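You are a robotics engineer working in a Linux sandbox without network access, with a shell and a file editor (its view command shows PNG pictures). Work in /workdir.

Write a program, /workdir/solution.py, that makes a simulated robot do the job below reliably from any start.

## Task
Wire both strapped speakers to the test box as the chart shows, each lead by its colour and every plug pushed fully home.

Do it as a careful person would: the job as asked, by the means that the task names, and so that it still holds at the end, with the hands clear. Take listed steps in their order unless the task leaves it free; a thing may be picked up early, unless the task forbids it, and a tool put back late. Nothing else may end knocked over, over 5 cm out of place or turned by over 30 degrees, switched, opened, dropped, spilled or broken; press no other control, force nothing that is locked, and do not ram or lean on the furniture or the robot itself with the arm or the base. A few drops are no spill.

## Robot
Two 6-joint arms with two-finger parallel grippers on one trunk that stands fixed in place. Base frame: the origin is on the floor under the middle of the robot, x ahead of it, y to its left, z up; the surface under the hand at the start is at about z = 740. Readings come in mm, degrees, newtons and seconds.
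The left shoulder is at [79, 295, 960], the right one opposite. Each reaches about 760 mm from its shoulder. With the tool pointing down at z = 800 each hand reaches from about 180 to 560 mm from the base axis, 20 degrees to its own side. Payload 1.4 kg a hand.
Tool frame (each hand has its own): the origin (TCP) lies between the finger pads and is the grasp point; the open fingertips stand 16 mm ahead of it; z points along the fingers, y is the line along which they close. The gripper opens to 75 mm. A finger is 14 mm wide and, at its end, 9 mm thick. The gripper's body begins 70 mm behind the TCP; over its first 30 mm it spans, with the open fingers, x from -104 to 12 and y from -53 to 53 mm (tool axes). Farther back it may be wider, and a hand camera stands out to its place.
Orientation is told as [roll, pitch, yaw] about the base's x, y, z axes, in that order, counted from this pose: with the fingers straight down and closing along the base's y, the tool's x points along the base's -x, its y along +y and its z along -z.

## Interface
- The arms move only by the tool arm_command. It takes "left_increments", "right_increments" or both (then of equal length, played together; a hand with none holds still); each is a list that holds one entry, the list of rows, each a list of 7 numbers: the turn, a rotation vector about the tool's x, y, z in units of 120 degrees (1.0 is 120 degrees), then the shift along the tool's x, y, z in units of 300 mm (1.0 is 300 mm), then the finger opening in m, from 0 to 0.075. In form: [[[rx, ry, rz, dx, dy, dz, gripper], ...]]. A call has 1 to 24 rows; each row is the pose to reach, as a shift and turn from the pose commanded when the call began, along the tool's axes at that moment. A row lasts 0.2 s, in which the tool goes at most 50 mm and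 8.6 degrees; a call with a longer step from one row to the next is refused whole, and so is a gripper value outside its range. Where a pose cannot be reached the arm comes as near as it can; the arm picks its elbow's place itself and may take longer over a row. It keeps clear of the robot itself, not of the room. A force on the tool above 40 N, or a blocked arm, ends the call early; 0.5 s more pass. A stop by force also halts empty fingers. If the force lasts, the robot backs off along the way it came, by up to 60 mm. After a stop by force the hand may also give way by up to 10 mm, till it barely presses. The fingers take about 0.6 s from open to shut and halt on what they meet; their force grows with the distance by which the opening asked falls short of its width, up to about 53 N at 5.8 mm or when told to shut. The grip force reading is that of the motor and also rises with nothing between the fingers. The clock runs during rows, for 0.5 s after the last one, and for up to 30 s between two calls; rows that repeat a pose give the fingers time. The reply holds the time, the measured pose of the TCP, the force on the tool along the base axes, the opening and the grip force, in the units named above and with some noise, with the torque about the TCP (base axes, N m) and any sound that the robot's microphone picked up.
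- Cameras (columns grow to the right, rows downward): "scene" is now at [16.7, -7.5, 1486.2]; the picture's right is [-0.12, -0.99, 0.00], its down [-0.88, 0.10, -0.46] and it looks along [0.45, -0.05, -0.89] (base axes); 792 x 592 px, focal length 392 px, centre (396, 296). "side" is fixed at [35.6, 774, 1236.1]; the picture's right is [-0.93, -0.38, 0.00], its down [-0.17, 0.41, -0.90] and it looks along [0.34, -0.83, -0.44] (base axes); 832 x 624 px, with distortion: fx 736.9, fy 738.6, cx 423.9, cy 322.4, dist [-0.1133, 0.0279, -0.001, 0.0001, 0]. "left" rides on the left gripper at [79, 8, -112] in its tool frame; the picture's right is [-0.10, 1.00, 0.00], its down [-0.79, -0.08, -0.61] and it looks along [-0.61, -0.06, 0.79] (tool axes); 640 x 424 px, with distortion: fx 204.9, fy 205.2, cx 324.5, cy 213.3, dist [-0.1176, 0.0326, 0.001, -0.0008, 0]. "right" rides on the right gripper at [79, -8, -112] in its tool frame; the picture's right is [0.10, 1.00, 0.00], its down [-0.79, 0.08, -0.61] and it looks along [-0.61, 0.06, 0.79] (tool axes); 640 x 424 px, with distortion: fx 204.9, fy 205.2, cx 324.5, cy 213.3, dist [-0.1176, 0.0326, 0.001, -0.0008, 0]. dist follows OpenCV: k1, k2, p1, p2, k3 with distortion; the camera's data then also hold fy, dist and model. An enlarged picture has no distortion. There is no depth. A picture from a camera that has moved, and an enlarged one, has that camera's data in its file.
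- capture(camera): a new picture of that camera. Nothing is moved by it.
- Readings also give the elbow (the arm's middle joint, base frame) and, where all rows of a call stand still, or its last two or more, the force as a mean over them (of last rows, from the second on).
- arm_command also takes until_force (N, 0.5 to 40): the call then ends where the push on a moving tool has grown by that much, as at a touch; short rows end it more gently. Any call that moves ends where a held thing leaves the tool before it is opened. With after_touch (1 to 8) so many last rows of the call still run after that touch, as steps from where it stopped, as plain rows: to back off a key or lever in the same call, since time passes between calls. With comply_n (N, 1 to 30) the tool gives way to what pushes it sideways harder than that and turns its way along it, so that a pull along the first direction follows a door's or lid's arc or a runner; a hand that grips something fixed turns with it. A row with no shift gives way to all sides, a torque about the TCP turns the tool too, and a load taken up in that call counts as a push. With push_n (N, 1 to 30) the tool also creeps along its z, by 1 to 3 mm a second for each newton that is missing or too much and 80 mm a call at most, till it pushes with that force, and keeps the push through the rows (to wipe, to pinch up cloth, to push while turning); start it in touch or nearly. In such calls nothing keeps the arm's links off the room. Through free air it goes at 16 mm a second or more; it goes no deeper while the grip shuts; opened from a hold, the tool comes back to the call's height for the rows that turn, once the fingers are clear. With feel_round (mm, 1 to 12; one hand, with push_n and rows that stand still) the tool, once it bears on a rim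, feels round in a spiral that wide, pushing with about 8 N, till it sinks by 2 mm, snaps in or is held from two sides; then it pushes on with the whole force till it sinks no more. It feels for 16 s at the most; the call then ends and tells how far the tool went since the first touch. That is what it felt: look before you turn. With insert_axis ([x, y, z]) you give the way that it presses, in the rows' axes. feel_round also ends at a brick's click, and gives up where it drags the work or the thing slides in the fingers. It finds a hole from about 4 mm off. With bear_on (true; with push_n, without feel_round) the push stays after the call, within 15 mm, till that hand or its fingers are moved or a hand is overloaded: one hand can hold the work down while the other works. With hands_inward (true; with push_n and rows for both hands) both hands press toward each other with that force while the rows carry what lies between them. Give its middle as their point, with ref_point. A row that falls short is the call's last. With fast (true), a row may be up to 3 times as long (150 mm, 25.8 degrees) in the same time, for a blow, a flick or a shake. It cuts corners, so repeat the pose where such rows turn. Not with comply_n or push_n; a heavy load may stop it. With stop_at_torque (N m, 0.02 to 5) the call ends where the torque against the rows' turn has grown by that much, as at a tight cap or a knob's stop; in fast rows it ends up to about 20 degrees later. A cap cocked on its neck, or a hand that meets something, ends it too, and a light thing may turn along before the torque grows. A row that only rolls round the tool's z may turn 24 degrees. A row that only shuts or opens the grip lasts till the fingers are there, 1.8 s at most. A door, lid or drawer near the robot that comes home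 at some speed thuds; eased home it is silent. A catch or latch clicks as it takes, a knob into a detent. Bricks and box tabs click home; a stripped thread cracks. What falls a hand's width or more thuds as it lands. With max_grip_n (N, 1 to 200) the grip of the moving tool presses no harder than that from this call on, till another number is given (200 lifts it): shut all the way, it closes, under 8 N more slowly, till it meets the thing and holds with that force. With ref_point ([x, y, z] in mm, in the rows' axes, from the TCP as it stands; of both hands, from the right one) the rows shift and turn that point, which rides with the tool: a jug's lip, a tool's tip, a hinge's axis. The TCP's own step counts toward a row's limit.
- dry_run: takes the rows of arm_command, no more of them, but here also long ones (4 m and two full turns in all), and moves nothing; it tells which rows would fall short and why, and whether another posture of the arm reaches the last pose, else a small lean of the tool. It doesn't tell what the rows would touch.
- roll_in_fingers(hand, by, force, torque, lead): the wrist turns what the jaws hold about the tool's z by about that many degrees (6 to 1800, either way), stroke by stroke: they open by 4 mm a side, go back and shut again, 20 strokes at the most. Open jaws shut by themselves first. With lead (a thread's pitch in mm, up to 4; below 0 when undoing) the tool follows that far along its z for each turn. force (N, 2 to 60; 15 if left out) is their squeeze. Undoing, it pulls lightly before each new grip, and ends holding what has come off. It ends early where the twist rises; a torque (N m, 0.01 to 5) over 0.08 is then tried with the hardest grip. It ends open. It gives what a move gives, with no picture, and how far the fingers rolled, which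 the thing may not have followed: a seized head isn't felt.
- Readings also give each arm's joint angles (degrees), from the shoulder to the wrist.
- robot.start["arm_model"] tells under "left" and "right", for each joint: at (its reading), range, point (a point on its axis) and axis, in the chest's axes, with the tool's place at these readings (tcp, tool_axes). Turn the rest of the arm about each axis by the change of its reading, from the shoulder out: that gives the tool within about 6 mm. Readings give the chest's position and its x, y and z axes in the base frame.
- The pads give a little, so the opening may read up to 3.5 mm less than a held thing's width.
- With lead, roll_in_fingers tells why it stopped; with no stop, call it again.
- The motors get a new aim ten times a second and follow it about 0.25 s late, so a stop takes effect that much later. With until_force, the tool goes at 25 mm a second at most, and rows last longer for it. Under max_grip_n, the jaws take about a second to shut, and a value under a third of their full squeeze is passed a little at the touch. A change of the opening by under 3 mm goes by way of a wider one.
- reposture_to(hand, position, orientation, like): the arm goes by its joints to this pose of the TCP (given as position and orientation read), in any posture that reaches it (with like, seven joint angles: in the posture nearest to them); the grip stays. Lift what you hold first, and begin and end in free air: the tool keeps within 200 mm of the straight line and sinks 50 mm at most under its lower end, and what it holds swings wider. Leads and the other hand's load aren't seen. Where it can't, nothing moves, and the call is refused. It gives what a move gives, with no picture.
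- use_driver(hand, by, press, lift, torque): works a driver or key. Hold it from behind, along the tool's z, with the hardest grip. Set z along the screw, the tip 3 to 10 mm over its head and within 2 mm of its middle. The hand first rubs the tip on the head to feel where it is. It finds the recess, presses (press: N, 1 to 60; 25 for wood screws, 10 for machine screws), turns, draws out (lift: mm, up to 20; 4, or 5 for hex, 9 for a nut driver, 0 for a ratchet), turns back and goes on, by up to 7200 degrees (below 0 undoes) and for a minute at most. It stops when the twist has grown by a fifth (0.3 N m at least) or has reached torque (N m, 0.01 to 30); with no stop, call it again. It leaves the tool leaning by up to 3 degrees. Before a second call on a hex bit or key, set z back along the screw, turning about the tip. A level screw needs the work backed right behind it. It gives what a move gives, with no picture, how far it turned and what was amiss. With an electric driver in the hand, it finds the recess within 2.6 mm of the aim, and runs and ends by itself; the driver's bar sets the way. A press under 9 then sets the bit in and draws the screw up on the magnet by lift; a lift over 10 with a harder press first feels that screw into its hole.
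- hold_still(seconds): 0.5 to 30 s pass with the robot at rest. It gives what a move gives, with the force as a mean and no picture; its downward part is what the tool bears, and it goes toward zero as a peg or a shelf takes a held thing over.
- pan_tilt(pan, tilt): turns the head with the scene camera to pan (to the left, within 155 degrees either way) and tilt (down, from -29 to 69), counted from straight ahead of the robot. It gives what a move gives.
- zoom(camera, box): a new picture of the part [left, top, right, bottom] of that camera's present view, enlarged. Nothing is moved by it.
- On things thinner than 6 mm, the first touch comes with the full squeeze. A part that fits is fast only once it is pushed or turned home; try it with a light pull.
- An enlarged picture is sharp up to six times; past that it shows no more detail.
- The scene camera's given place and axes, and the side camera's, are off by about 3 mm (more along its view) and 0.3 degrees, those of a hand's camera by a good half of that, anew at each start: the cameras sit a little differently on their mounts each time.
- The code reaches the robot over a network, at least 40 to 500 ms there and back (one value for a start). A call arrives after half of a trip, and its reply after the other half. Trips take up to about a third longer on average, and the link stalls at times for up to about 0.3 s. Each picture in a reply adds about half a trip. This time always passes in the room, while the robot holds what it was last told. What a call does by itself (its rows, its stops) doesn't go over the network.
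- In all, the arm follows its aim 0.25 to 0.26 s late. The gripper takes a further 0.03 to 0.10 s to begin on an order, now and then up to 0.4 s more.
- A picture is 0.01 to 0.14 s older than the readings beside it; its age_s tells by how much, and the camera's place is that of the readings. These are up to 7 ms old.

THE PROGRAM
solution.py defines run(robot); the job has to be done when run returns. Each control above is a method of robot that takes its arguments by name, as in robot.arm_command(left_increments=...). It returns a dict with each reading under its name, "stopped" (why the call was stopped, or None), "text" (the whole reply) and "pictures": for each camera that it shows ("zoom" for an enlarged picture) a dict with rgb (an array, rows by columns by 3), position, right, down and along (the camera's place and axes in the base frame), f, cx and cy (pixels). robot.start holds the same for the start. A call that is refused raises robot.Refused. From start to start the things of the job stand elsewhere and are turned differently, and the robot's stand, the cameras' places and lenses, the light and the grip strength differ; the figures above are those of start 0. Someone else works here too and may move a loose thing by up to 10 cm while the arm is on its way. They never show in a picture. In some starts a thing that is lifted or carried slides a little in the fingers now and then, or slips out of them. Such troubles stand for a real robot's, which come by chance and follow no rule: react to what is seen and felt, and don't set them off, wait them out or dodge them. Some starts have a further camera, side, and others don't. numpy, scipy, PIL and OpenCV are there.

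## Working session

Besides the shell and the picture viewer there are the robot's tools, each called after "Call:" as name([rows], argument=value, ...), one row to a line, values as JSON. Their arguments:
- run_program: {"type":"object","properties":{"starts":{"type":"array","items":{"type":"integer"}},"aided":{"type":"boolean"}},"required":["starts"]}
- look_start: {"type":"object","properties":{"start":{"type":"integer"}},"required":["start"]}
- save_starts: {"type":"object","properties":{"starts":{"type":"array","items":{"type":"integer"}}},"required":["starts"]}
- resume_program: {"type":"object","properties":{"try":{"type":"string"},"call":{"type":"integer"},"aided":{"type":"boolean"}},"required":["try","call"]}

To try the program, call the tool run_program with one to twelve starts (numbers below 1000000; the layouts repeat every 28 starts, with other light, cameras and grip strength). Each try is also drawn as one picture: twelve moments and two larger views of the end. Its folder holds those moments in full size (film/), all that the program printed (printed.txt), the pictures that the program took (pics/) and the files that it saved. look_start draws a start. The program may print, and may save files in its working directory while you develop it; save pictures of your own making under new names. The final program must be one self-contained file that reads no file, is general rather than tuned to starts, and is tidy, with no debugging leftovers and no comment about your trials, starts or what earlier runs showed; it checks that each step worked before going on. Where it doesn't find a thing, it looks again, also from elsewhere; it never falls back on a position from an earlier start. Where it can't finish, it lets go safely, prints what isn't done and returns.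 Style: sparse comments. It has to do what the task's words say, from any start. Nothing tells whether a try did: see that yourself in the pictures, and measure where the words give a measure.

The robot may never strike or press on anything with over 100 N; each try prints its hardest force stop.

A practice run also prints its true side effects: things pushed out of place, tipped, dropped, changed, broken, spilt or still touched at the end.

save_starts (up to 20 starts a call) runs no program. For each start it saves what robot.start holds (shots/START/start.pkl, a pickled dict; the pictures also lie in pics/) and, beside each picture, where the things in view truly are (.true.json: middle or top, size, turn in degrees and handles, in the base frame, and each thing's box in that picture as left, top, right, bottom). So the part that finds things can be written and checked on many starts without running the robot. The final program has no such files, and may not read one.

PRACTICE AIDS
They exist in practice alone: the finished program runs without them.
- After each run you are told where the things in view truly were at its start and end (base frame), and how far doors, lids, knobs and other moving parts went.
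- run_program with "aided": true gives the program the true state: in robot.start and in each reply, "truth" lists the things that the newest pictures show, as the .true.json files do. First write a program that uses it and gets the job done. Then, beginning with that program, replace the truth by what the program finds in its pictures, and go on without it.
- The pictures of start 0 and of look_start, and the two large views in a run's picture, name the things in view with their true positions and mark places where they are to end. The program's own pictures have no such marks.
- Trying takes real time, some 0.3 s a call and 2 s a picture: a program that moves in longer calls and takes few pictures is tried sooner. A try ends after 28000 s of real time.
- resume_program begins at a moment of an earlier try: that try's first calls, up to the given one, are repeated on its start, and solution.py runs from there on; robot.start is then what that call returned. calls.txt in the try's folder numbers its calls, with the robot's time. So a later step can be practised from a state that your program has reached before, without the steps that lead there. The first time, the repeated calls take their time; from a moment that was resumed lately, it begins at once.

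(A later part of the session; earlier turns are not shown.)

```bash
cd /workdir; cat src/e_grip.py; sed -n 1,330p src/f_task.py
```

```text
# ---------------------------------------------------------------- grips and free room

FINGER = np.array([[7, 16], [-7, 16], [-32, 6], [-51, -12], [-75, -50], [-98, -53], [-98, -70], [12, -70]], float)
PAD = np.array([0.0, 0.0, 12.0])
PLATE_X = 138.0
CORD_PLACES = (-34, -52, -76, -106, -142, -184, -232, -286, -346)


def loop_points(corners, step=4.0):
    corners = np.asarray(corners, float)
    return np.concatenate([np.linspace(a, b, int(np.linalg.norm(b - a) / step) + 1, endpoint=False)
                           for a, b in zip(corners, np.roll(corners, -1, 0))])


@functools.lru_cache(None)
def hand_points(opening):
    """Points on the edges of the fingers, the gripper's body, its camera and the wrist."""
    def slices(edge, ys):
        return [np.c_[edge[:, 0], y + 0 * edge[:, 0], edge[:, 1]] for y in ys]

    finger = loop_points(FINGER)
    thickness = np.interp(finger[:, 1], [-50, 16], [15.5, 9])
    return np.concatenate(
        slices(finger, [sign * (opening / 2 + k * thickness) for sign in (1, -1) for k in (0, 0.5, 1)])
        + slices(loop_points([[12, -70], [-104, -70], [-104, -100], [12, -100]], 8), np.linspace(-52, 52, 11))
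        + slices([79, -112] + 16 * circle(12), np.linspace(-21, 21, 5))
        + slices(loop_points([[35, -100], [-35, -100], [-35, -200], [35, -200]], 15), (-35, 0, 35)))


@dataclass(frozen=True)
class Grip:
    """How the open hand stands to a lying plug before it shuts, on its body or on the cord behind it."""
    tilt: float = 46.0
    roll: float = 0.0
    swing: float = 0.0
    opening: float = 34.0
    aside: float = 0.0
    ahead: float = -9.0
    rise: float = 0.0

    def pose(self):
        axes = frame(self.swing, 0, self.roll) @ tool(0, self.tilt)
        place = np.array([self.ahead, self.aside, 0]) - axes @ PAD
        place[2] = 1.2 + self.rise - BODY[2] - (hand_points(self.opening) @ axes[2]).min()
        return Pose(place, axes)

    @property
    def held(self):
        """The plug's pose in the hand once the fingers have drawn it straight; a long cord counts as shorter."""
        return replace(self, swing=180 * round(self.swing / 180), aside=0, ahead=max(self.ahead, -142)).pose.inverse()

    @property
    def on_cord(self):
        return self.ahead in CORD_PLACES

    @property
    def fits_socket(self):
        """Only a level hand, far back on the plug, stays off the device's front."""
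        return replace(self, opening=Grip.opening, rise=0) == Grip()

    @property
    def cost(self):
        place = 0.4 - self.ahead / 120 if self.on_cord else abs(self.ahead + 3) / 40
        return (place + 0.6 * (not self.fits_socket) + (46 - self.tilt) / 150 + abs(self.roll) / 14 + self.rise / 14
                + abs(self.aside) / 15 + min(abs(self.swing) / 30, 1.2) + 0.2 * (self.opening < 30))


def all_grips():
    spans = [(34, 0), (25, 0), (50, 9), (50, -9), (75, 24), (75, -24)]
    grips = [Grip(tilt, roll, swing, opening, aside, ahead, rise)
             for tilt, (roll, rise), swing, (opening, aside), ahead
             in itertools.product((46, 23, 0), [(0, 0), (0, 5), (9, 0), (-9, 0), (17, 0), (-17, 0)],
                                  (0, 20, -20, 180), spans, (-9, -2, 7))
             if (opening + 9) * np.sin(np.radians(abs(roll))) < 10]
    return grips + [Grip(tilt, 0, swing, opening, 0, ahead) for tilt, swing, opening, ahead
                    in itertools.product((46, 23, 0), (0, 180), (20, 13), CORD_PLACES)]


GRIPS = all_grips()


class Ground:
    """A map of the table: how high things stand on it and where cords lie."""
    XS, YS = np.arange(100.0, 760.0, 2), np.arange(-640.0, 640.0, 2)

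    def __init__(self, bench, seated, loose, sights):
        plane = grid(self.XS, self.YS, TABLE_Z + 3)
        x, y, _ = np.moveaxis(bench.pose.inverse()(plane), -1, 0)
        heights = 160.0 * (plane[..., 0] < PLATE_X)
        along = bench.along
        for left, right, top in ((along[0] + 45, along[1] - 45, 92), (155, -155, 98),
                                 (along[8] + 55, along[9] - 55, 102)):
            heights[(x > 0) & (y < left) & (y > right)] = top
        self.leads = {colour: np.zeros(heights.shape, np.float32) for colour in COLOURS}
        for (view, masks), colour in itertools.product(sights, COLOURS):
            mask, pixels = masks[colour][..., 0].copy(), view.project(plane)
            for plug in loose[colour]:
                outline = view.project(plug(PLUG_PARTS[0] * [1.1, 1.2, 1.2])).round().astype(np.int32)
                cv2.fillConvexPoly(mask, cv2.convexHull(outline), 0)
            seen = sample(mask, pixels) * (view.inside(pixels) & (heights == 0))
            self.leads[colour] = np.maximum(self.leads[colour], seen)
        for index in seated:
            heights = np.maximum(heights, np.interp(-x, [42, 110], [55, 0]) * (np.abs(y - along[index]) < 8))
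        self.plugs = np.zeros(heights.shape, np.float32)
        for plug in sum(loose.values(), []):
            self.plugs[np.all(np.abs(plug.inverse()(plane)) < BODY + 1.5, -1)] = 2 * BODY[2]
        self.cords = {colour: plane[ndimage.uniform_filter(layer, 5) > 0.3][::4, :2] for colour, layer in self.leads.items()}
        self.litter = np.max(list(self.leads.values()), 0) + 0.4 * self.plugs
        self.tight = np.maximum(ndimage.maximum_filter(heights, 3), self.plugs).astype(np.float32)
        self.roomy = np.maximum(ndimage.maximum_filter(heights * 1.04, 7), self.plugs).astype(np.float32)

    def at(self, layer, points):
        return sample(layer, (points[..., 1::-1] - [self.YS[0], self.XS[0]]) / 2)

    def headroom(self, layer, pose, opening):
        points = pose(hand_points(opening))
        return np.min(points[:, 2] - TABLE_Z - self.at(layer, points))

    def clears(self, layer, pose, opening):
        return self.headroom(layer, pose, opening) >= 0

    def clutter(self, plugs, grip):
        """Area of cord, in square centimetres, that the fingers would sweep at each plug; other plugs count more."""
        length, free = (8, 4) if grip.on_cord else (10, 9.5)
        span = np.arange(-grip.opening / 2 - 10, grip.opening / 2 + 10.1, 2) + grip.aside
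        patch = grid(np.arange(-length, length + 0.1, 2) + grip.ahead, span[np.abs(span) > free], 0).reshape(-1, 3)
        return 0.04 * self.at(self.litter, np.array([plug(patch) for plug in plugs])).sum(-1)

    def crossing(self, colour, plug, middle, half):
        """From 0 to 1: how surely a cord lies across this stretch of a plug; its own shows only on the pin."""
        points = grid(np.arange(-half, half + 1, 2) + middle, np.arange(-8, 9, 2), 0)
        cover = sum(self.at(layer, plug(points)) * ((lead != colour) | (points[..., 0] > BODY[0] + 3))
                    for lead, layer in self.leads.items())
        return min(cover.mean() * half / 1.6, 1)

    def handles(self, colour, plug):
        """Follow a plug's cord. For each place on it: where the plug would be if the cord ran straight."""
        pose, bends, found = plug * Pose([-28, 0, 0]), np.arange(-28, 29, 4), {}
        strip = grid(-np.arange(2, 15, 2), [-1.2, 0, 1.2], 0)
        for place in range(-34, min(CORD_PLACES) - 1, -6):
            options = [pose * Pose(R=frame(bend)) for bend in bends]
            shares = self.at(self.leads[colour], np.array([option(strip) for option in options])).mean((1, 2))
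            best = np.argmax(shares - np.abs(bends) / 150)
            pose = options[best] * Pose([-6, 0, 0])
            if place in CORD_PLACES and shares[best] > 0.55:
                found[place] = pose * Pose([-place, 0, 0])
        return found

    def cord_end(self, colour, avoid):
        """Where a cord passes out of sight, away from the given places: a guess at a plug that wasn't found."""
        mask, plane = self.leads[colour], grid(self.XS, self.YS, TABLE_Z + BODY[2])
        pull = np.stack([ndimage.gaussian_filter(mask, 6, order) for order in ((1, 0), (0, 1))], -1)
        score = np.linalg.norm(pull, axis=2) / (ndimage.gaussian_filter(mask, 6) + 0.03) * (mask > 0.6)
        for place in avoid:
            score *= np.clip(np.linalg.norm((plane - place)[..., :2], axis=2) / 80, 0.1, 1) ** 2
        best = np.unravel_index(score.argmax(), score.shape)
        return Pose(plane[best], frame(heading(-pull[best]))) * Pose([22, 0, 0])


# ---------------------------------------------------------------- the job

CARRY_Z = 838.0
MAX_ROUNDS = 50
HOME_GAP = 1.2


def raised(pose, height):
    return pose.shifted(UP * height)


def at_height(pose, z):
    return raised(pose, z - pose.p[2])


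def laying(spot, held):
    """The hand's pose that brings a held plug, or else the fingertips, to just above the table at a spot."""
    pose = spot * held.inverse()
    return raised(pose, TABLE_Z + 3 - min(pose(hand_points(14.0))[:, 2].min(), spot.p[2] - BODY[2]))


def pin_length(index):
    return POWER_PIN if SOCKETS[index].endswith(("V", "DC IN")) else AUDIO_PIN


@dataclass
class Plan:
    """Pick a plug up and bring it to a socket, or else to a handier spot on the table."""
    colour: str
    plug: Pose
    arm: Arm
    grip: Grip
    handle: Pose
    cost: float
    socket: int = None
    spot: Pose = None


class Wiring:
    def __init__(self, robot):
        self.robot = robot
        self.arms = [Arm(robot, "left"), Arm(robot, "right")]
        self.chart, self.served, self.home, self.setbacks = {}, {}, set(), []
        self.plan, self.pushed, self.guesses, self.ground = None, [], [], None
        self.colour, self.held = None, None
        self.head_error, self.loose, self.laid = np.zeros(3), {colour: [] for colour in COLOURS}, Pose()

    # ------------------------------------------------------------ looking

    def scene(self, box=None):
        if box is None:
            view = View(self.robot.capture(camera="scene")["pictures"]["scene"])
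        else:
            view = View(self.robot.zoom(camera="scene", box=box)["pictures"]["zoom"])
        view.pose = view.pose.shifted(self.head_error)
        return view

    def find_things(self):
        """Find the sockets and read the chart, turning the head if the first look fails."""
        for pan, tilt in ((0, 60), (0, 54), (10, 58), (-10, 58)):
            self.robot.pan_tilt(pan=pan, tilt=tilt)
            self.head, self.head_error = self.scene(), np.zeros(3)
            rough = find_bench(self.scene(self.head.box_around([[350, 470, 740], [350, -470, 740], [700, 0, 800]])))
            fine = rough and refine_bench(rough, [
                self.scene(self.head.box_at(rough.pose([0, y, 0]), 2000 / self.head.f[0])) for y in (0, 250, -270)])
            if fine:
                self.bench, self.head_error = fine
                middle = self.bench.pose([230, 0, 90])
                view = self.scene(self.head.box_at(middle, 1050 / self.head.f[0]))
                self.chart = read_chart(view, (middle - view.pose.p) @ view.pose.R[:, 2]) or {}
                note('bench', pstr(self.bench.pose), self.bench.along, self.head_error, self.chart)  #dev
            if self.chart:
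                return
        raise Blocked("the sockets or the chart weren't found")

    def seated_pose(self, index, gap=0.0):
        return self.bench.pose * Pose([-BODY[0] - gap, self.bench.along[index], 0])

    def survey(self, views, least=0.5):
        """Note which plugs stick in their sockets, which lie loose, and what is in the way."""
        sights = [(view, lead_masks(view)) for view in views]
        self.seated = set()
        for (index, colour), (view, masks) in itertools.product(self.chart.items(), sights[:2]):
            centres = self.seated_pose(index)(grid(np.arange(-11, 4), [-1.5, 0, 1.5], [-2, 0]).reshape(-1, 3))
            if view.inside(view.project(centres), 15).all():
                likeness = plug_likeness(view, masks[colour], centres, self.bench.pose.R).max()
                if likeness > (0.2 if index in self.home else 0.45):
                    self.seated.add(index)
        self.home &= self.seated
        xs, ys = np.arange(140.0, self.bench.pose.p[0] - 10), np.arange(-560.0, 560.0)
        for colour in COLOURS:
            wanted, known, plugs = len(self.free_sockets(colour)), self.loose[colour], []
            found = [(score + 0.2 * any(plug.gap(other)[0] < 15 for other in known), plug, view)
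                     for view, masks in sights if wanted for score, plug in level_plugs(view, masks[colour], xs, ys)]
            self.loose[colour] = plugs
            for score, plug, view in sorted(found, key=lambda entry: -entry[0]):
                if score > least and len(plugs) < wanted and all(plug.gap(other)[0] > 12 for other in plugs):
                    pose, share = fit_plug(view, colour, plug, plug, [3, 3, 0.1, 0.1, 0.1, 15], 2.0)
                    plugs.append(pose if share > 0.4 else plug)
                    if score < 0.7 or share < 0.6: note('weak', colour, pstr(pose), round(score, 2), round(share, 2))  #dev
        self.ground = Ground(self.bench, self.seated, self.loose, sights)
        note('SURVEY seated', sorted(self.seated), 'home', sorted(self.home), ' '.join('%s(%.0f,%.0f|%.0f)' % (c[0], *p.p[:2], heading(p.R[:, 0])) for c in self.loose for p in self.loose[c]))  #dev

    def table_views(self):
        face, middle = self.bench.pose.p[:2]
        return [self.scene(self.head.box_around([[180, middle + y, 740] for y in ys] + [[face + 20, middle, 800]]))
                for ys in ((500, -30), (30, -500))]

    def hidden_views(self):
        """Pictures from the hands of the strip that the robot's own base hides from the head."""
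        views = []
        for arm in self.arms:
            for y in (110, 330):
                self.travel(arm, Pose([300, arm.sign * y, 950], tool(0, -5)))
                views.append(arm.look([220, arm.sign * y, TABLE_Z], 2))
            self.park(arm)
        return views

    def sight(self, arm, reach, least=1, times=1.0):
        """Correct the arm's idea of its pose by the sockets that its camera sees. Returns how many it used."""
        ahead = self.bench.pose.inverse()(arm.pose([0, 0, 100]))
        view = arm.look(self.bench.pose([0, 0.7 * ahead[1], 0]), times) if times > 1 else arm.look()
        matches = match_sockets(view, self.bench, reach)
        note('sockets', [int(i) for i, _ in matches])  #dev
        if len(matches) < least:
            return 0
        indices, pixels = zip(*matches)
        return len(matches) * arm.learn(view, self.bench.sockets()[list(indices)], np.array(pixels), 0.35 * times)

    def calibrate(self, arm):
        """Look at the sockets from several places. Only a long row of them can't be mistaken at first."""
        arm.opening, seen = 0.0, 0
        for x, y, z, yaw, tilt in 2 * [(-75, 20, 55, -15, 40), (-130, 170, 110, 0, 30), (-120, 60, 60, -50, 30),
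                                       (-70, 230, 50, -10, 40), (-70, 90, 50, 0, 40)]:
            pose = self.bench.pose * Pose([x, arm.sign * y, z], tool(arm.sign * yaw, tilt))
            if seen < 20 and arm.reaches(pose) and arm.can_go(pose):
                self.travel(arm, pose)
                seen += self.sight(arm, 30, 2 if seen else 5, 1.5)
        self.park(arm)
        if not seen:
            raise Blocked(f"the {arm.side} hand's camera doesn't find the sockets")

    def gap(self, index):
        """How far a seated plug stands off its socket, as the head sees it."""
        view = self.scene(self.head.box_at(self.bench.socket(index), 6))
        flush = self.seated_pose(index)
        fits = [fit_plug(view, self.chart[index], self.seated_pose(index, gap), flush, [8, 1, 0.3, 3, 1.5, 3], 2)
                for gap in (0, 4, 8)]
        pose, share = max(fits, key=lambda fit: fit[1])
        note('GAP', index, pstr(flush.inverse() * pose), round(share, 2))  #dev
        return -flush.inverse()(pose.p)[0]

    # ------------------------------------------------------------ planning

    def free_sockets(self, colour):
        return [index for index in self.chart if self.chart[index] == colour and index not in self.seated]

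    def servers(self, index):
        """The arms that can push a plug into this socket, the nearer one first."""
        poses = [self.seated_pose(index, gap) * Grip().pose for gap in (55, -3)]
        arms = sorted(self.arms, key=lambda arm: -arm.sign * poses[0].p[1])
        return [arm for arm in arms if arm.reaches(*poses, elbow=30) and arm.can_go(raised(poses[0], 40), *poses)]

    def can_pick(self, arm, plug, grip):
        pose = plug * grip.pose
        return arm.reaches(raised(pose, 100), pose) and arm.can_go(*(raised(pose, z) for z in (100, 65, 30, 0)))

    def failures(self, plug):
        return [plan.grip for plan in self.setbacks if plan.plug.gap(plug)[0] < 25]

    def ways_to_grip(self, colour, plug, grips):
        """The arms and grips that have room at a plug, best first; those like one that failed come later."""
        ground, ways, failed = self.ground, [], self.failures(plug)
        handles, crossed = ground.handles(colour, plug), ground.crossing(colour, plug, 0, 22) > 0.5
        for grip in grips:
            handle = handles.get(grip.ahead) if grip.on_cord else plug
            if not handle:
                continue
            pose = handle * grip.pose
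            if all(ground.clears(ground.tight, pose, width) for width in [grip.opening] + [4] * grip.on_cord):
                cost = grip.cost + ground.clutter([handle], grip)[0] * (0.7 if grip.rise and not crossed else 2.0)
                cost += 3 * ground.crossing(colour, handle, grip.ahead, 16)
                cost += 0.8 * (not ground.clears(ground.roomy, pose, grip.opening))
                cost += sum(0.3 * ((grip == other) + (grip.ahead == other.ahead) + (grip.on_cord == other.on_cord))
                            for other in failed)
                yaw = wrap(heading(handle.R[:, 0]) + grip.swing)
                ways += [(cost + max(arm.sign * yaw - 20, 0) / 100, arm, grip, handle) for arm in self.arms]
        ways.sort(key=lambda way: way[0])
        poses = [handle * grip.pose for _, _, grip, handle in ways] or [plug]
        reach = {arm: arm.reach(poses) for arm in self.arms}
        return [way for k, way in enumerate(ways) if reach[way[1]][k]]

    def covered(self, plug, start, end):
        """How many other loose plugs a cord between these points would lie on or next to."""
        line = np.linspace(start, end, 16)
        return sum(np.exp(-((line - other.p)[:, :2] ** 2).sum(1).min() / 40 ** 2)
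                   for other in sum(self.loose.values(), []) if other.gap(plug)[0] > 5)

    def upset(self, colour, plug, place):
        """How much the cord would drag at other leads' loose plugs as this plug is taken to a place."""
        cord = np.r_[self.ground.cords[colour], [plug.p[:2], plug([-60, 0, 0])[:2]]]
        pull = max(np.linalg.norm(place[:2] - cord.mean(0)) - np.linalg.norm(plug.p[:2] - cord.mean(0)), 0)
        swept = cv2.convexHull(np.float32(np.r_[cord, [place[:2]]]))
        gaps = [-cv2.pointPolygonTest(swept, tuple(other.p[:2]), True)
                for lead, others in self.loose.items() if lead != colour for other in others]
        return (0.2 + pull / 150) * np.exp(-(np.maximum(gaps, 0) / (25 + pull / 15)) ** 2).sum()

    def harm(self, colour, plug, index):
        """How much harder the other loose plugs would be to get at once this one sits in that socket."""
        foot = self.seated_pose(index, 80).p
        return self.upset(colour, plug, foot) + self.covered(plug, self.bench.socket(index), foot)

    def spots(self, colour, plug, takers):
        """Places to lay a plug down, best first: each one's cost and the poses in which it may come to rest there."""
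        ground, face, tail = self.ground, self.bench.pose.p[0], plug([-150, 0, 0])
        around = grid(np.arange(-30, 35, 3), np.arange(-30, 31, 3), 0).reshape(-1, 3)
        costs, options = [], []
        for x, y in itertools.product(np.arange(face - 85, max(face - 235, 240), -15), range(-260, 261, 20)):
            place = np.array([x, y, TABLE_Z + BODY[2]])
            cost = (self.covered(plug, tail, place) + 0.6 * self.upset(colour, plug, place) + 0.2 * (x > face - 110)
                    + 0.04 * ground.at(ground.litter, place + around).sum() + np.linalg.norm(place - plug.p) / 300
                    + max((plug.p - place) @ plug.R[:, 0] - 30, 0) / 60 + max(min(plug.p[0], face - 130) - x, 0) / 150)
            for yaw in range(-90, 91, 15):
                # Once let go, the plug swings part of the way into line with its cord.
                strain = wrap(heading(place - tail) - yaw)
                if abs(strain) < 135:
                    costs.append(cost + abs(strain) / 200)
                    options.append([Pose(place, frame(yaw + share * strain)) for share in (0, 0.3, 0.55)])
        ups = [pose * Grip().pose for poses in options for pose in poses[1:]]
        handy = np.max([taker.reach(ups, elbow=25).reshape(-1, 2).sum(1) for taker in takers], 0)
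        costs += 1.5 * ground.clutter([poses[1] for poses in options], Grip()) + np.array([4, 1, 0])[handy]
        return [(costs[k], options[k]) for k in np.argsort(costs)]

    def over_spot(self, spot, held):
        """Where the hand begins to lay a plug down. One that dangles is laid out by drawing the hand back."""
        dangle = max(np.linalg.norm(held.p) - 45, 0)
        return at_height(spot * held.inverse(), CARRY_Z - 15 + 0.6 * dangle).shifted(dangle * spot.R[:, 0])

    def find_spot(self, arm, held, spots, takers):
        """The best spot where arm can lay a plug down and, if it may be, a taker can pick it up; its cost first."""
        downs, best, tried = [laying(poses[0], held) for _, poses in spots], (np.inf, None), 0
        for (cost, poses), down in itertools.compress(zip(spots, downs), arm.reach(downs)):
            if cost >= best[0] or tried == 40:
                break
            if not all(self.ground.clears(self.ground.roomy, pose, 34)
                       for pose in (down, poses[1] * Grip().pose, poses[2] * Grip().pose)):
                continue
            over = self.over_spot(poses[0], held)
            if arm.reaches(over) and arm.can_go(over, over.toward(down, 0.5), down):
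                tried += 1
                cost += min(sum(1.5 * (not self.can_pick(taker, pose, Grip())) for pose in poses[1:]) for taker in takers)
                best = min(best, (cost, poses[0]), key=lambda entry: entry[0])
        return best

    def sockets_for(self, colour, plug):
        """A plug's free sockets, the best first; one that the lead's other plug could go straight to is left to it."""
        others = [other for other in self.loose[colour] if other is not plug]
        return sorted(self.free_sockets(colour), key=lambda index: self.harm(colour, plug, index) + 0.7 * any(
            arm.reaches(other * Grip().pose) for other in others for arm in self.served[index]))

    def plan_for(self, colour, plug, grips=GRIPS):
        sockets, hopeless, spots = self.sockets_for(colour, plug), set(), None
        for cost, arm, grip, handle in self.ways_to_grip(colour, plug, grips):
            kind = (arm, grip.tilt, grip.swing == 180, grip.on_cord and grip.ahead)
            if kind in hopeless or not self.can_pick(arm, handle, grip):
                continue
            note('  way', round(cost, 2), grip, arm.side)  #dev
            for index in sockets if grip.fits_socket else []:
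                for server in self.served[index]:
                    if server is arm or self.can_pick(server, plug, grip):
                        cost = 0.4 * cost + self.harm(colour, plug, index)
                        return Plan(colour, plug, server, grip, handle, cost, socket=index)
            takers = self.served[sockets[0]]
            spots = spots or self.spots(colour, plug, takers)
            toll, spot = self.find_spot(arm, grip.held, spots, takers)
            if spot:
                cost = 0.4 * (cost + toll) + self.harm(colour, plug, sockets[0])
                return Plan(colour, plug, arm, grip, handle, cost, spot=spot)
            hopeless.add(kind)
        return None

    def rank(self, colour, plug):
        """Plugs near the devices come first, as their cords will stay clear of the others."""
        return ((self.bench.pose.p[0] - plug.p[0]) / 120 - 0.5 * (plug.gap(self.laid)[0] < 60)
                + 0.5 * self.ground.crossing(colour, plug, -6, 20) + 0.5 * len(self.failures(plug)))

    def choose(self):
        """The plan that is easiest and does the least harm."""
        queue = [(self.rank(colour, plug), min(self.harm(colour, plug, index) for index in self.free_sockets(colour)),
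                  colour, plug) for colour, plugs in self.loose.items() for plug in plugs]
        best = (np.inf, None)
        for rank, harm, colour, plug in sorted(queue, key=lambda entry: entry[0] + entry[1]):
            plan = rank + harm + 0.15 < best[0] and self.plan_for(colour, plug)
            if plan: note('  option', colour, pstr(plug), '%.2f %.2f %.2f' % (rank, harm, plan.cost), plan.socket, plan.spot and pstr(plan.spot))  #dev
            if plan and rank + plan.cost < best[0]:
                best = (rank + plan.cost, plan)
        return best[1]

    def plan_for_lost(self):
        """Pull a lead's cord into the open where it leads to a plug that can't be seen."""
        for colour in COLOURS:
            if len(self.loose[colour]) < len(self.free_sockets(colour)):
                known = [self.seated_pose(index, -10) for index in self.seated if self.chart[index] == colour]
                guess = self.ground.cord_end(colour, [plug.p for plug in known + self.loose[colour] + self.guesses[-2:]])
                self.guesses.append(guess)
                note('GUESS', colour, pstr(guess))  #dev
                plan = self.plan_for(colour, guess, [grip for grip in GRIPS if grip.on_cord])
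                if plan:
                    return plan
        return None

    # ------------------------------------------------------------ handling

    def travel(self, arm, target):
        """Cross free air by a way that keeps the hand above all things and off the robot."""
        def headroom(pose):
            return self.ground.headroom(self.ground.tight, pose, 34) if self.ground else pose.p[2] - 860

        least = min(headroom(arm.pose), headroom(target), 60) - 8
        for path in arm.paths_to(target):
            if all(headroom(arm.pose_at(q)) > least for q in path) and arm.may_follow(path):
                arm.follow(path)
                return
            note('  path refused')  #dev
        raise Blocked(f"the {arm.side} arm finds no way")

    def carry(self, arm, target):
        self.travel(arm, target)
        distance, angle = arm.pose.gap(target)
        if distance > 20 or angle > 8:
```

```bash
cd /workdir; sed -n 331,640p src/f_task.py; cat src/y_run.py src/z_dev.py
```

```text
            raise Blocked(f"a cord holds the {arm.side} hand back")

    def park(self, arm):
        """Bring the hand to its place beside the table, first moving it a little if it is low or stuck."""
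        rest = Pose([270, arm.sign * 450, 1000], tool(0, 12))
        for k, shift in enumerate(([0, 0, 70], [30, 0, 50], [-30, 0, 50], [0, 40 * arm.sign, 30])):
            try:
                if k or arm.pose.p[2] < TABLE_Z + 85:
                    arm.go(arm.pose.shifted(shift))
                if arm.pose.gap(rest)[0] > 30:
                    self.travel(arm, rest)
                if not arm.aim_known:
                    arm.relax()
                return
            except Blocked as trouble:
                print("Parking:", trouble)
                note('TROUBLE parking', trouble)  #dev

    def find_again(self, arm, colour, track, times, reach):
        """Find a plug with the hand's camera, near where it should be. False if it isn't seen."""
        plug = track.pose
        view, span = arm.look(plug.p, times), np.arange(-reach - 12.0, reach + 12.0)
        found = level_plugs(view, lead_masks(view)[colour], plug.p[0] + span, plug.p[1] + span, plug.p[2],
                            heading(plug.R[:, 0]) + np.arange(-30, 31, 10))
        for score, start in sorted(found, key=lambda entry: entry[1].gap(plug)[0] / 30 - entry[0]) + [(0, plug)]:
            pose, share = fit_plug(view, colour, start, start, [5, 5, 3, 3, 3, 12], 2.5)
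            note('plug', pstr(plug.inverse() * pose), round(share, 2), round(float(score), 2))  #dev
            if share + max(score, 0.2) > 0.75 and pose.gap(plug)[0] < reach:
                track.add(view, pose)
                return True
        return False

    def take_plug(self, arm, colour, plug, grip):
        """Lower the hand to a plug and shut it. Returns the plug's pose in the hand."""
        arm.opening, track = grip.opening, Track(raised(plug, 1))
        self.colour, self.held = colour, grip.held
        self.travel(arm, raised(plug * grip.pose, 100))
        if not self.find_again(arm, colour, track, 2.5, 20):
            raise Blocked(f"the {colour} plug isn't where it was")
        arm.go(raised(track.pose * grip.pose, 30))
        self.find_again(arm, colour, track, 4, 8)
        arm.settle(raised(track.pose * grip.pose, 15), 1.2)
        floor, leeway = -np.inf, [1.5, 2.0, 1.5] if grip.tilt > 40 else [3.0, 2.5, 3.0]
        for _ in range(3):
            goal = track.pose * grip.pose
            if arm.lower(at_height(goal, max(goal.p[2], floor))):
                arm.relax()
                floor = arm.pose.p[2] + 0.5
            view = arm.look(track.pose.p, 5)
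            pose, share = fit_plug(view, colour, track.pose, track.pose, [1.5, 3, 2, 3, 3, 4], 3)
            if share > 0.45:
                track.add(view, pose)
            miss = (arm.pose * grip.pose.inverse()).inverse()(track.pose.p)
            note('plug low', miss, pstr((arm.pose * grip.pose.inverse()).inverse() * pose), round(share, 2))  #dev
            if grip.rise - miss[2] > 9:
                raise Blocked(f"the fingers don't get down to the {colour} plug")
            if np.all(np.abs(miss * [1, 1, floor < 0]) < leeway):
                break
        arm.grip(0.0)
        if not 10.0 < arm.width < 14.8:
            raise Blocked(f"the fingers shut to {arm.width} mm, not on the {colour} plug")
        return grip.held * Pose(miss * [1, 0, 1])

    def take_cord(self, arm, colour, handle, grip):
        """Pinch a cord a little behind its plug. Returns the plug's pose in the hand if the cord were straight."""
        arm.opening, place = grip.opening, handle * Pose([grip.ahead, 0, 0])
        self.colour, self.held = colour, grip.held
        hand = Pose([-grip.ahead, 0, 0]) * grip.pose
        self.travel(arm, raised(place * hand, 100))
        for times, height in ((2.5, 40), (4, 15)):
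            view = arm.look(place.p, times)
            place = fit_cord(view, lead_masks(view)[colour], place)
            if not place:
                raise Blocked(f"the {colour} cord isn't where it was")
            arm.settle(raised(place * hand, height), 1.2)
        arm.lower(raised(place * hand, 2), beyond=8)
        arm.grip(0.0)
        if not 1.2 < arm.width < 6.8:
            raise Blocked(f"the fingers shut to {arm.width} mm, not on the {colour} cord")
        return grip.held

    def lift(self, arm, plan):
        """Lift what the hand has taken, first drawing it out from under a cord that lies across it."""
        drawn = raised(arm.pose, 4).shifted(-35 * plan.handle.R[:, 0])
        if self.ground.crossing(plan.colour, plan.plug, 4, 26) > 0.5 and self.ground.clears(self.ground.roomy, drawn, 14):
            if arm.reaches(drawn, raised(drawn, 65)) and arm.can_go(drawn, raised(drawn, 65)):
                arm.go(raised(arm.pose, 4), drawn, pace=10)
        high = raised(arm.pose, 65)
        clear = high.shifted([np.clip(high.p[0], 250, self.bench.pose.p[0] - 85) - high.p[0], 0, 0])
        arm.go(raised(arm.pose, 25), clear if arm.reaches(clear) else high, pace=20)

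    def put_down(self, arm, held, spot):
        pose = laying(spot, held)
        self.travel(arm, self.over_spot(spot, held))
        arm.go(raised(pose, 12), pace=20)
        if arm.lower(pose, beyond=4):
            arm.relax()
        arm.grip(arm.width + 21)
        self.laid = spot
        arm.go(raised(pose, 25), raised(pose, 75), pace=20)

    def check_hold(self, arm, colour, held):
        """Look at the plug in the fingers. Returns its pose there, as it may have slid."""
        expected = arm.pose * held
        view = arm.look(expected.p, 4.5)
        pose, share = fit_plug(view, colour, expected, expected, [0.3, 2, 2, 0.7, 2, 0.7], 2)
        note('held', pstr(Grip().held.inverse() * arm.pose.inverse() * pose), round(share, 2))  #dev
        if share < 0.54:
            starts = [expected.nudged([0, 0, z, 0, pitch, 0]) for z in (0, -4, 4, -8) for pitch in (0, -10, 10)]
            fits = [fit_plug(view, colour, start, expected, [0.3, 2, 6, 0.7, 12, 0.7], 2.5) for start in starts]
            pose, share = max([(pose, share)] + fits, key=lambda fit: fit[1] - fit[0].gap(pose)[1] / 90)
            note('SLID', pstr(Grip().held.inverse() * arm.pose.inverse() * pose), round(share, 2))  #dev
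        held = arm.pose.inverse() * pose
        fingers = held.inverse()(hand_points(14.0))
        if share < 0.4 or held.gap(Grip().held)[1] > 13 or fingers[fingers[:, 2] < 55, 0].max() > BODY[0] + 3:
            raise Blocked(f"the {colour} plug has shifted in the fingers")
        return held

    def tip_off(self, arm, held):
        """Point a held plug downward for a moment, so that a cord on its pin slides off."""
        level = at_height(arm.pose, CARRY_Z).shifted([-60, 0, 0])
        arm.go(level, level * held * Pose(R=frame(0, -62)) * held.inverse(), level)

    def plug_in(self, arm, colour, held, index):
        """Bring a held plug's pin into its socket and push it home."""
        socket, length = Pose(self.bench.socket(index), self.bench.pose.R), BODY[0] + pin_length(index)

        def hand(depth, y=0.0, z=0.0):
            return socket * Pose([depth - length, y, z]) * held.inverse()

        def tip():
            return socket.inverse()((arm.pose * held)([length, 0, 0]))

        self.carry(arm, at_height(hand(-40), CARRY_Z))
        arm.go(hand(-40))
        self.sight(arm, 20)
        for attempt, offset in enumerate([(0, 0), (0, 0), (0, 2), (0, -2), (2, 0), (-2, 0)]):
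            if attempt < 2:
                arm.go(hand(-34, 0, -10))
                self.sight(arm, 10)
                view = arm.look(socket.p, 5)
                if draped(view, arm.pose * held):
                    note('TROUBLE draped')  #dev
                    if attempt:
                        raise Blocked(f"a cord hangs over the {colour} plug's pin")
                    self.tip_off(arm, held)
                    continue
                disc = fit_disc(view, socket.p, socket.R, DISC_SIGN[index], least=0.4)
                note('disc', disc and (disc[0] - socket.p, disc[1]))  #dev
                if disc:
                    socket = Pose(disc[0], socket.R)
                arm.go(hand(-20, *offset), pace=8)
            arm.go(hand(-12, *offset), pace=4)
            self.sight(arm, 10)
            held = self.check_hold(arm, colour, held)
            for depth in (-7, -3, -3, -3):
                if tip()[0] < -5 or np.linalg.norm(tip()[1:] - offset) > 0.9:
                    arm.go(hand(depth, *offset), pace=2)
            for depth in (-0.5, 2, 4):
                arm.go(hand(depth, *offset), pace=2)
                note('tip', tip())  #dev
            if self.push_home(arm, held, socket, index):
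                return
            arm.go(hand(-12, *tip()[1:]), pace=4)
            if attempt and held.gap(Grip().held)[1] > 5:
                break
        raise Blocked(f"the {colour} plug doesn't enter {SOCKETS[index]}")

    def push_home(self, arm, held, socket, index):
        """Push harder by steps till the plug snaps in, and let go. False, still holding, if it doesn't."""
        axis, pin = socket.R[:, 0], pin_length(index)

        def tip():
            return (arm.pose * held)([BODY[0] + pin, 0, 0])

        def depth():
            return (tip() - socket.p) @ axis

        arm.heard, braced = "", 0.0
        for force in (2.5, 5, 7.5, 8, 11, 14, 16):
            snapped = "snap" in arm.heard
            if force < 8:
                level = Pose(tip() - axis * (BODY[0] + pin), socket.R) * held.inverse()
                stopped = arm.press(level, tip(), axis * (force - braced))
            else:
                stopped = arm.push(tip(), axis, force, force - braced)
            braced = 0.0 if stopped else force
            note('push', force, socket.inverse()(tip()), arm.heard)  #dev
            missed = depth() < {7.5: 3.5, 8: 6.5, 11: 8.0}.get(force, -np.inf)
            if missed or stopped or ("snap" in arm.heard and force > (8 if snapped else 11)):
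                break
        arm.relax(-axis * 0.25 * braced)
        if "snap" not in arm.heard:
            return False
        self.home.add(index)
        self.let_go(arm)
        return True

    def let_go(self, arm):
        arm.grip(26.0)
        pose, back = arm.pose, -self.bench.pose.R[:, 0]
        arm.go(pose.shifted(15 * back + 25 * UP), pose.shifted(40 * back + 70 * UP))

    def push_again(self, index, gap):
        """Take a plug that sticks out of its socket by its back and push it home."""
        arm, socket = self.served[index][0], Pose(self.bench.socket(index), self.bench.pose.R)
        held = self.take_plug(arm, self.chart[index], self.seated_pose(index, gap), Grip(tilt=54, opening=26))
        if not self.push_home(arm, held, socket, index):
            self.let_go(arm)

    def pull_out(self, index, gap):
        """Unplug what doesn't go home, tip off any cord caught on its pin, and lay it down for a new start."""
        arm, grip = self.served[index][0], Grip(tilt=54, opening=26)
        self.held = self.take_plug(arm, self.chart[index], self.seated_pose(index, gap), grip)
        arm.go(arm.pose.shifted(-50 * self.bench.pose.R[:, 0]), pace=3)
        self.tip_off(arm, self.held)
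        raise Blocked(f"the plug in {SOCKETS[index]} didn't go home")

    def carry_out(self, plan):
        arm, take = plan.arm, self.take_cord if plan.grip.on_cord else self.take_plug
        self.held = take(arm, plan.colour, plan.handle, plan.grip)
        picked = arm.pose * self.held
        self.lift(arm, plan)
        plug = arm.pose * self.held
        if not plan.grip.on_cord and snared(arm.look(plug.p, 4.5), plan.colour, plug):
            self.put_down(arm, self.held, picked)
            raise Blocked(f"another lead hung on the {plan.colour} plug")
        if plan.spot:
            self.put_down(arm, self.held, plan.spot)
        else:
            self.plug_in(arm, plan.colour, self.held, plan.socket)

    def recover(self, arm):
        """After trouble: lay down what the hand still carries, and open it."""
        if self.held and arm.opening == 0 and arm.width > 1.2 and arm.pose.p[2] > TABLE_Z + 35:
            try:
                near = max(arm.pose.p[0] - self.bench.pose.p[0] + 85, 0)
                arm.go(arm.pose.shifted([-near, 0, 0]), pace=10)
                spots = self.spots(self.colour, arm.pose * self.held, [arm])
                spot = self.find_spot(arm, self.held, spots, [arm])[1]
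                if not spot:
                    raise Blocked("there is no free spot")
                self.put_down(arm, self.held, spot)
            except Blocked as trouble:
                print("Laying the plug down where it is:", trouble)
                note('TROUBLE recovering', trouble)  #dev
                arm.lower(at_height(arm.pose, TABLE_Z + 24))
        if arm.opening == 0:
            arm.grip(arm.width + 12)

    # ------------------------------------------------------------ the whole job

    def next_step(self):
        """Look at the table and do the next thing. False when there is nothing more to do."""
        views = self.table_views()
        self.survey(views)
        for index in sorted(self.seated - self.home):
            gap = self.gap(index)
            if gap < HOME_GAP and index in self.pushed:
                self.home.add(index)
            elif self.pushed.count(index) < 5:
                self.pushed.append(index)
                mend = self.pull_out if self.pushed.count(index) == 3 and gap > 2.5 else self.push_again
                mend(index, max(gap, 0))
                return True
        if self.seated == set(self.chart):
            proud = {index for index in self.home if self.gap(index) > HOME_GAP and self.pushed.count(index) < 5}
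            self.home -= proud
            return bool(proud)
        self.plan = self.choose()
        if not self.plan:
            self.survey(views + self.hidden_views(), least=0.3)
            self.plan = self.choose() or self.plan_for_lost() or self.plan_for_lost() or self.plan_for_lost()
        if self.plan:
            plan = self.plan; note('PLAN', plan.colour, pstr(plan.plug), plan.arm.side, plan.grip, plan.socket, plan.spot and pstr(plan.spot))  #dev
            self.carry_out(self.plan)
        return bool(self.plan)

    def prepare(self):
        for arm in self.arms:
            self.park(arm)
        self.find_things()
        self.ground = Ground(self.bench, set(), self.loose, [])
        for arm in self.arms:
            self.calibrate(arm)
        self.served = {index: self.servers(index) for index in self.chart}
        note('served', {i: [a.side for a in v] for i, v in self.served.items()})  #dev

    def do(self):
        for _ in range(MAX_ROUNDS):
            self.plan = None
            try:
                if not self.served:
                    self.prepare()
                if not self.next_step():
                    return
            except (Blocked, self.robot.Refused) as trouble:
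                print("Trying again:", trouble)
                note('TROUBLE', trouble)  #dev
                self.setbacks += [self.plan] if self.plan else []
                for arm in self.arms:
                    self.recover(arm)
            for arm in self.arms:
                self.park(arm)


def run(robot):
    job = Wiring(robot)
    try:
        job.do()
    except (Blocked, robot.Refused) as trouble:
        print("Giving up:", trouble)
        note('GIVE UP', trouble)  #dev
    missing = [f"{colour} in {SOCKETS[index]}" for index, colour in job.chart.items() if index not in job.home]
    print("All eight plugs are home." if job.chart and not missing else f"Not done: {', '.join(missing) or 'all'}")


# ---- dev only
import pickle, os, sys, time, traceback
np.set_printoptions(precision=2, suppress=True, linewidth=250)
_LOG = open('log.txt', 'w') if os.path.exists('.link') else sys.stdout
_REC = None
def note(*a):
    print('[%d p%d]' % (len(_REC.log), _REC.pics) if _REC else '', *a, file=_LOG, flush=True)
def pstr(P):
    return '%s ypr%s' % (P.p.round(1), (Rotation.from_matrix(P.R).as_euler('ZYX', degrees=True) * [1, -1, 1]).round(1))
def note_move(arm, reply, options):
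    lag = arm.chain.solve(arm.aim, arm.q)[0] - arm.q
    _REC.moves.append((len(_REC.log), arm.side, arm.q, lag, reply[arm.side + '_ft_force'], reply[arm.side + '_ft_torque'], arm.chain.forward(arm.q)[1]))
    P = arm.pose
    extra = [l for l in reply['text'].split('\n') if not l.startswith(('left_', 'right_', 'chest', 'time_s', 'head ', 'truth', 'stop')) and 'joints allow' not in l]
    note('  mv', arm.side[0], pstr(Pose(P.p, P.R @ TOOL_DOWN)), 'lag', lag, 'F', reply[arm.side + '_ft_force'], 'w', arm.width, reply['stopped'] or '', options or '', ' | '.join(extra)[:400])
def _strip(o):
    o = dict(o)
    o['pictures'] = {k: {a: b for a, b in p.items() if a != 'rgb'} for k, p in o.get('pictures', {}).items()}
    return o
class Recorder:
    def __init__(s, robot):
        s.r = robot; s.start = robot.start; s.Refused = robot.Refused; s.log = []; s.pics = 0; s.moves = []; s.last = robot.start
    def __getattr__(s, name):
        def f(**k):
            try:
                o = getattr(s.r, name)(**k)
            except s.Refused as e:
                s.log.append((name, k, str(e))); note('REFUSED', name, e); raise
            s.log.append((name, k, _strip(o))); s.pics += len(o.get('pictures', {})); s.last = o
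            return o
        return f
_run = run
def run(robot):
    global _REC
    _REC = Recorder(robot); t = time.time(); c = time.process_time()
    try:
        globals().get('experiment', _run)(_REC)
    except Exception:
        note(traceback.format_exc()); print('CRASH', traceback.format_exc()[-300:])
    finally:
        note('END real %.0f cpu %.0f sim %s' % (time.time() - t, time.process_time() - c, _REC.last.get('time_s')))
        if os.path.exists('.link'): pickle.dump((_strip(robot.start), _REC.log, _REC.moves), open('rec.pkl', 'wb'))
```

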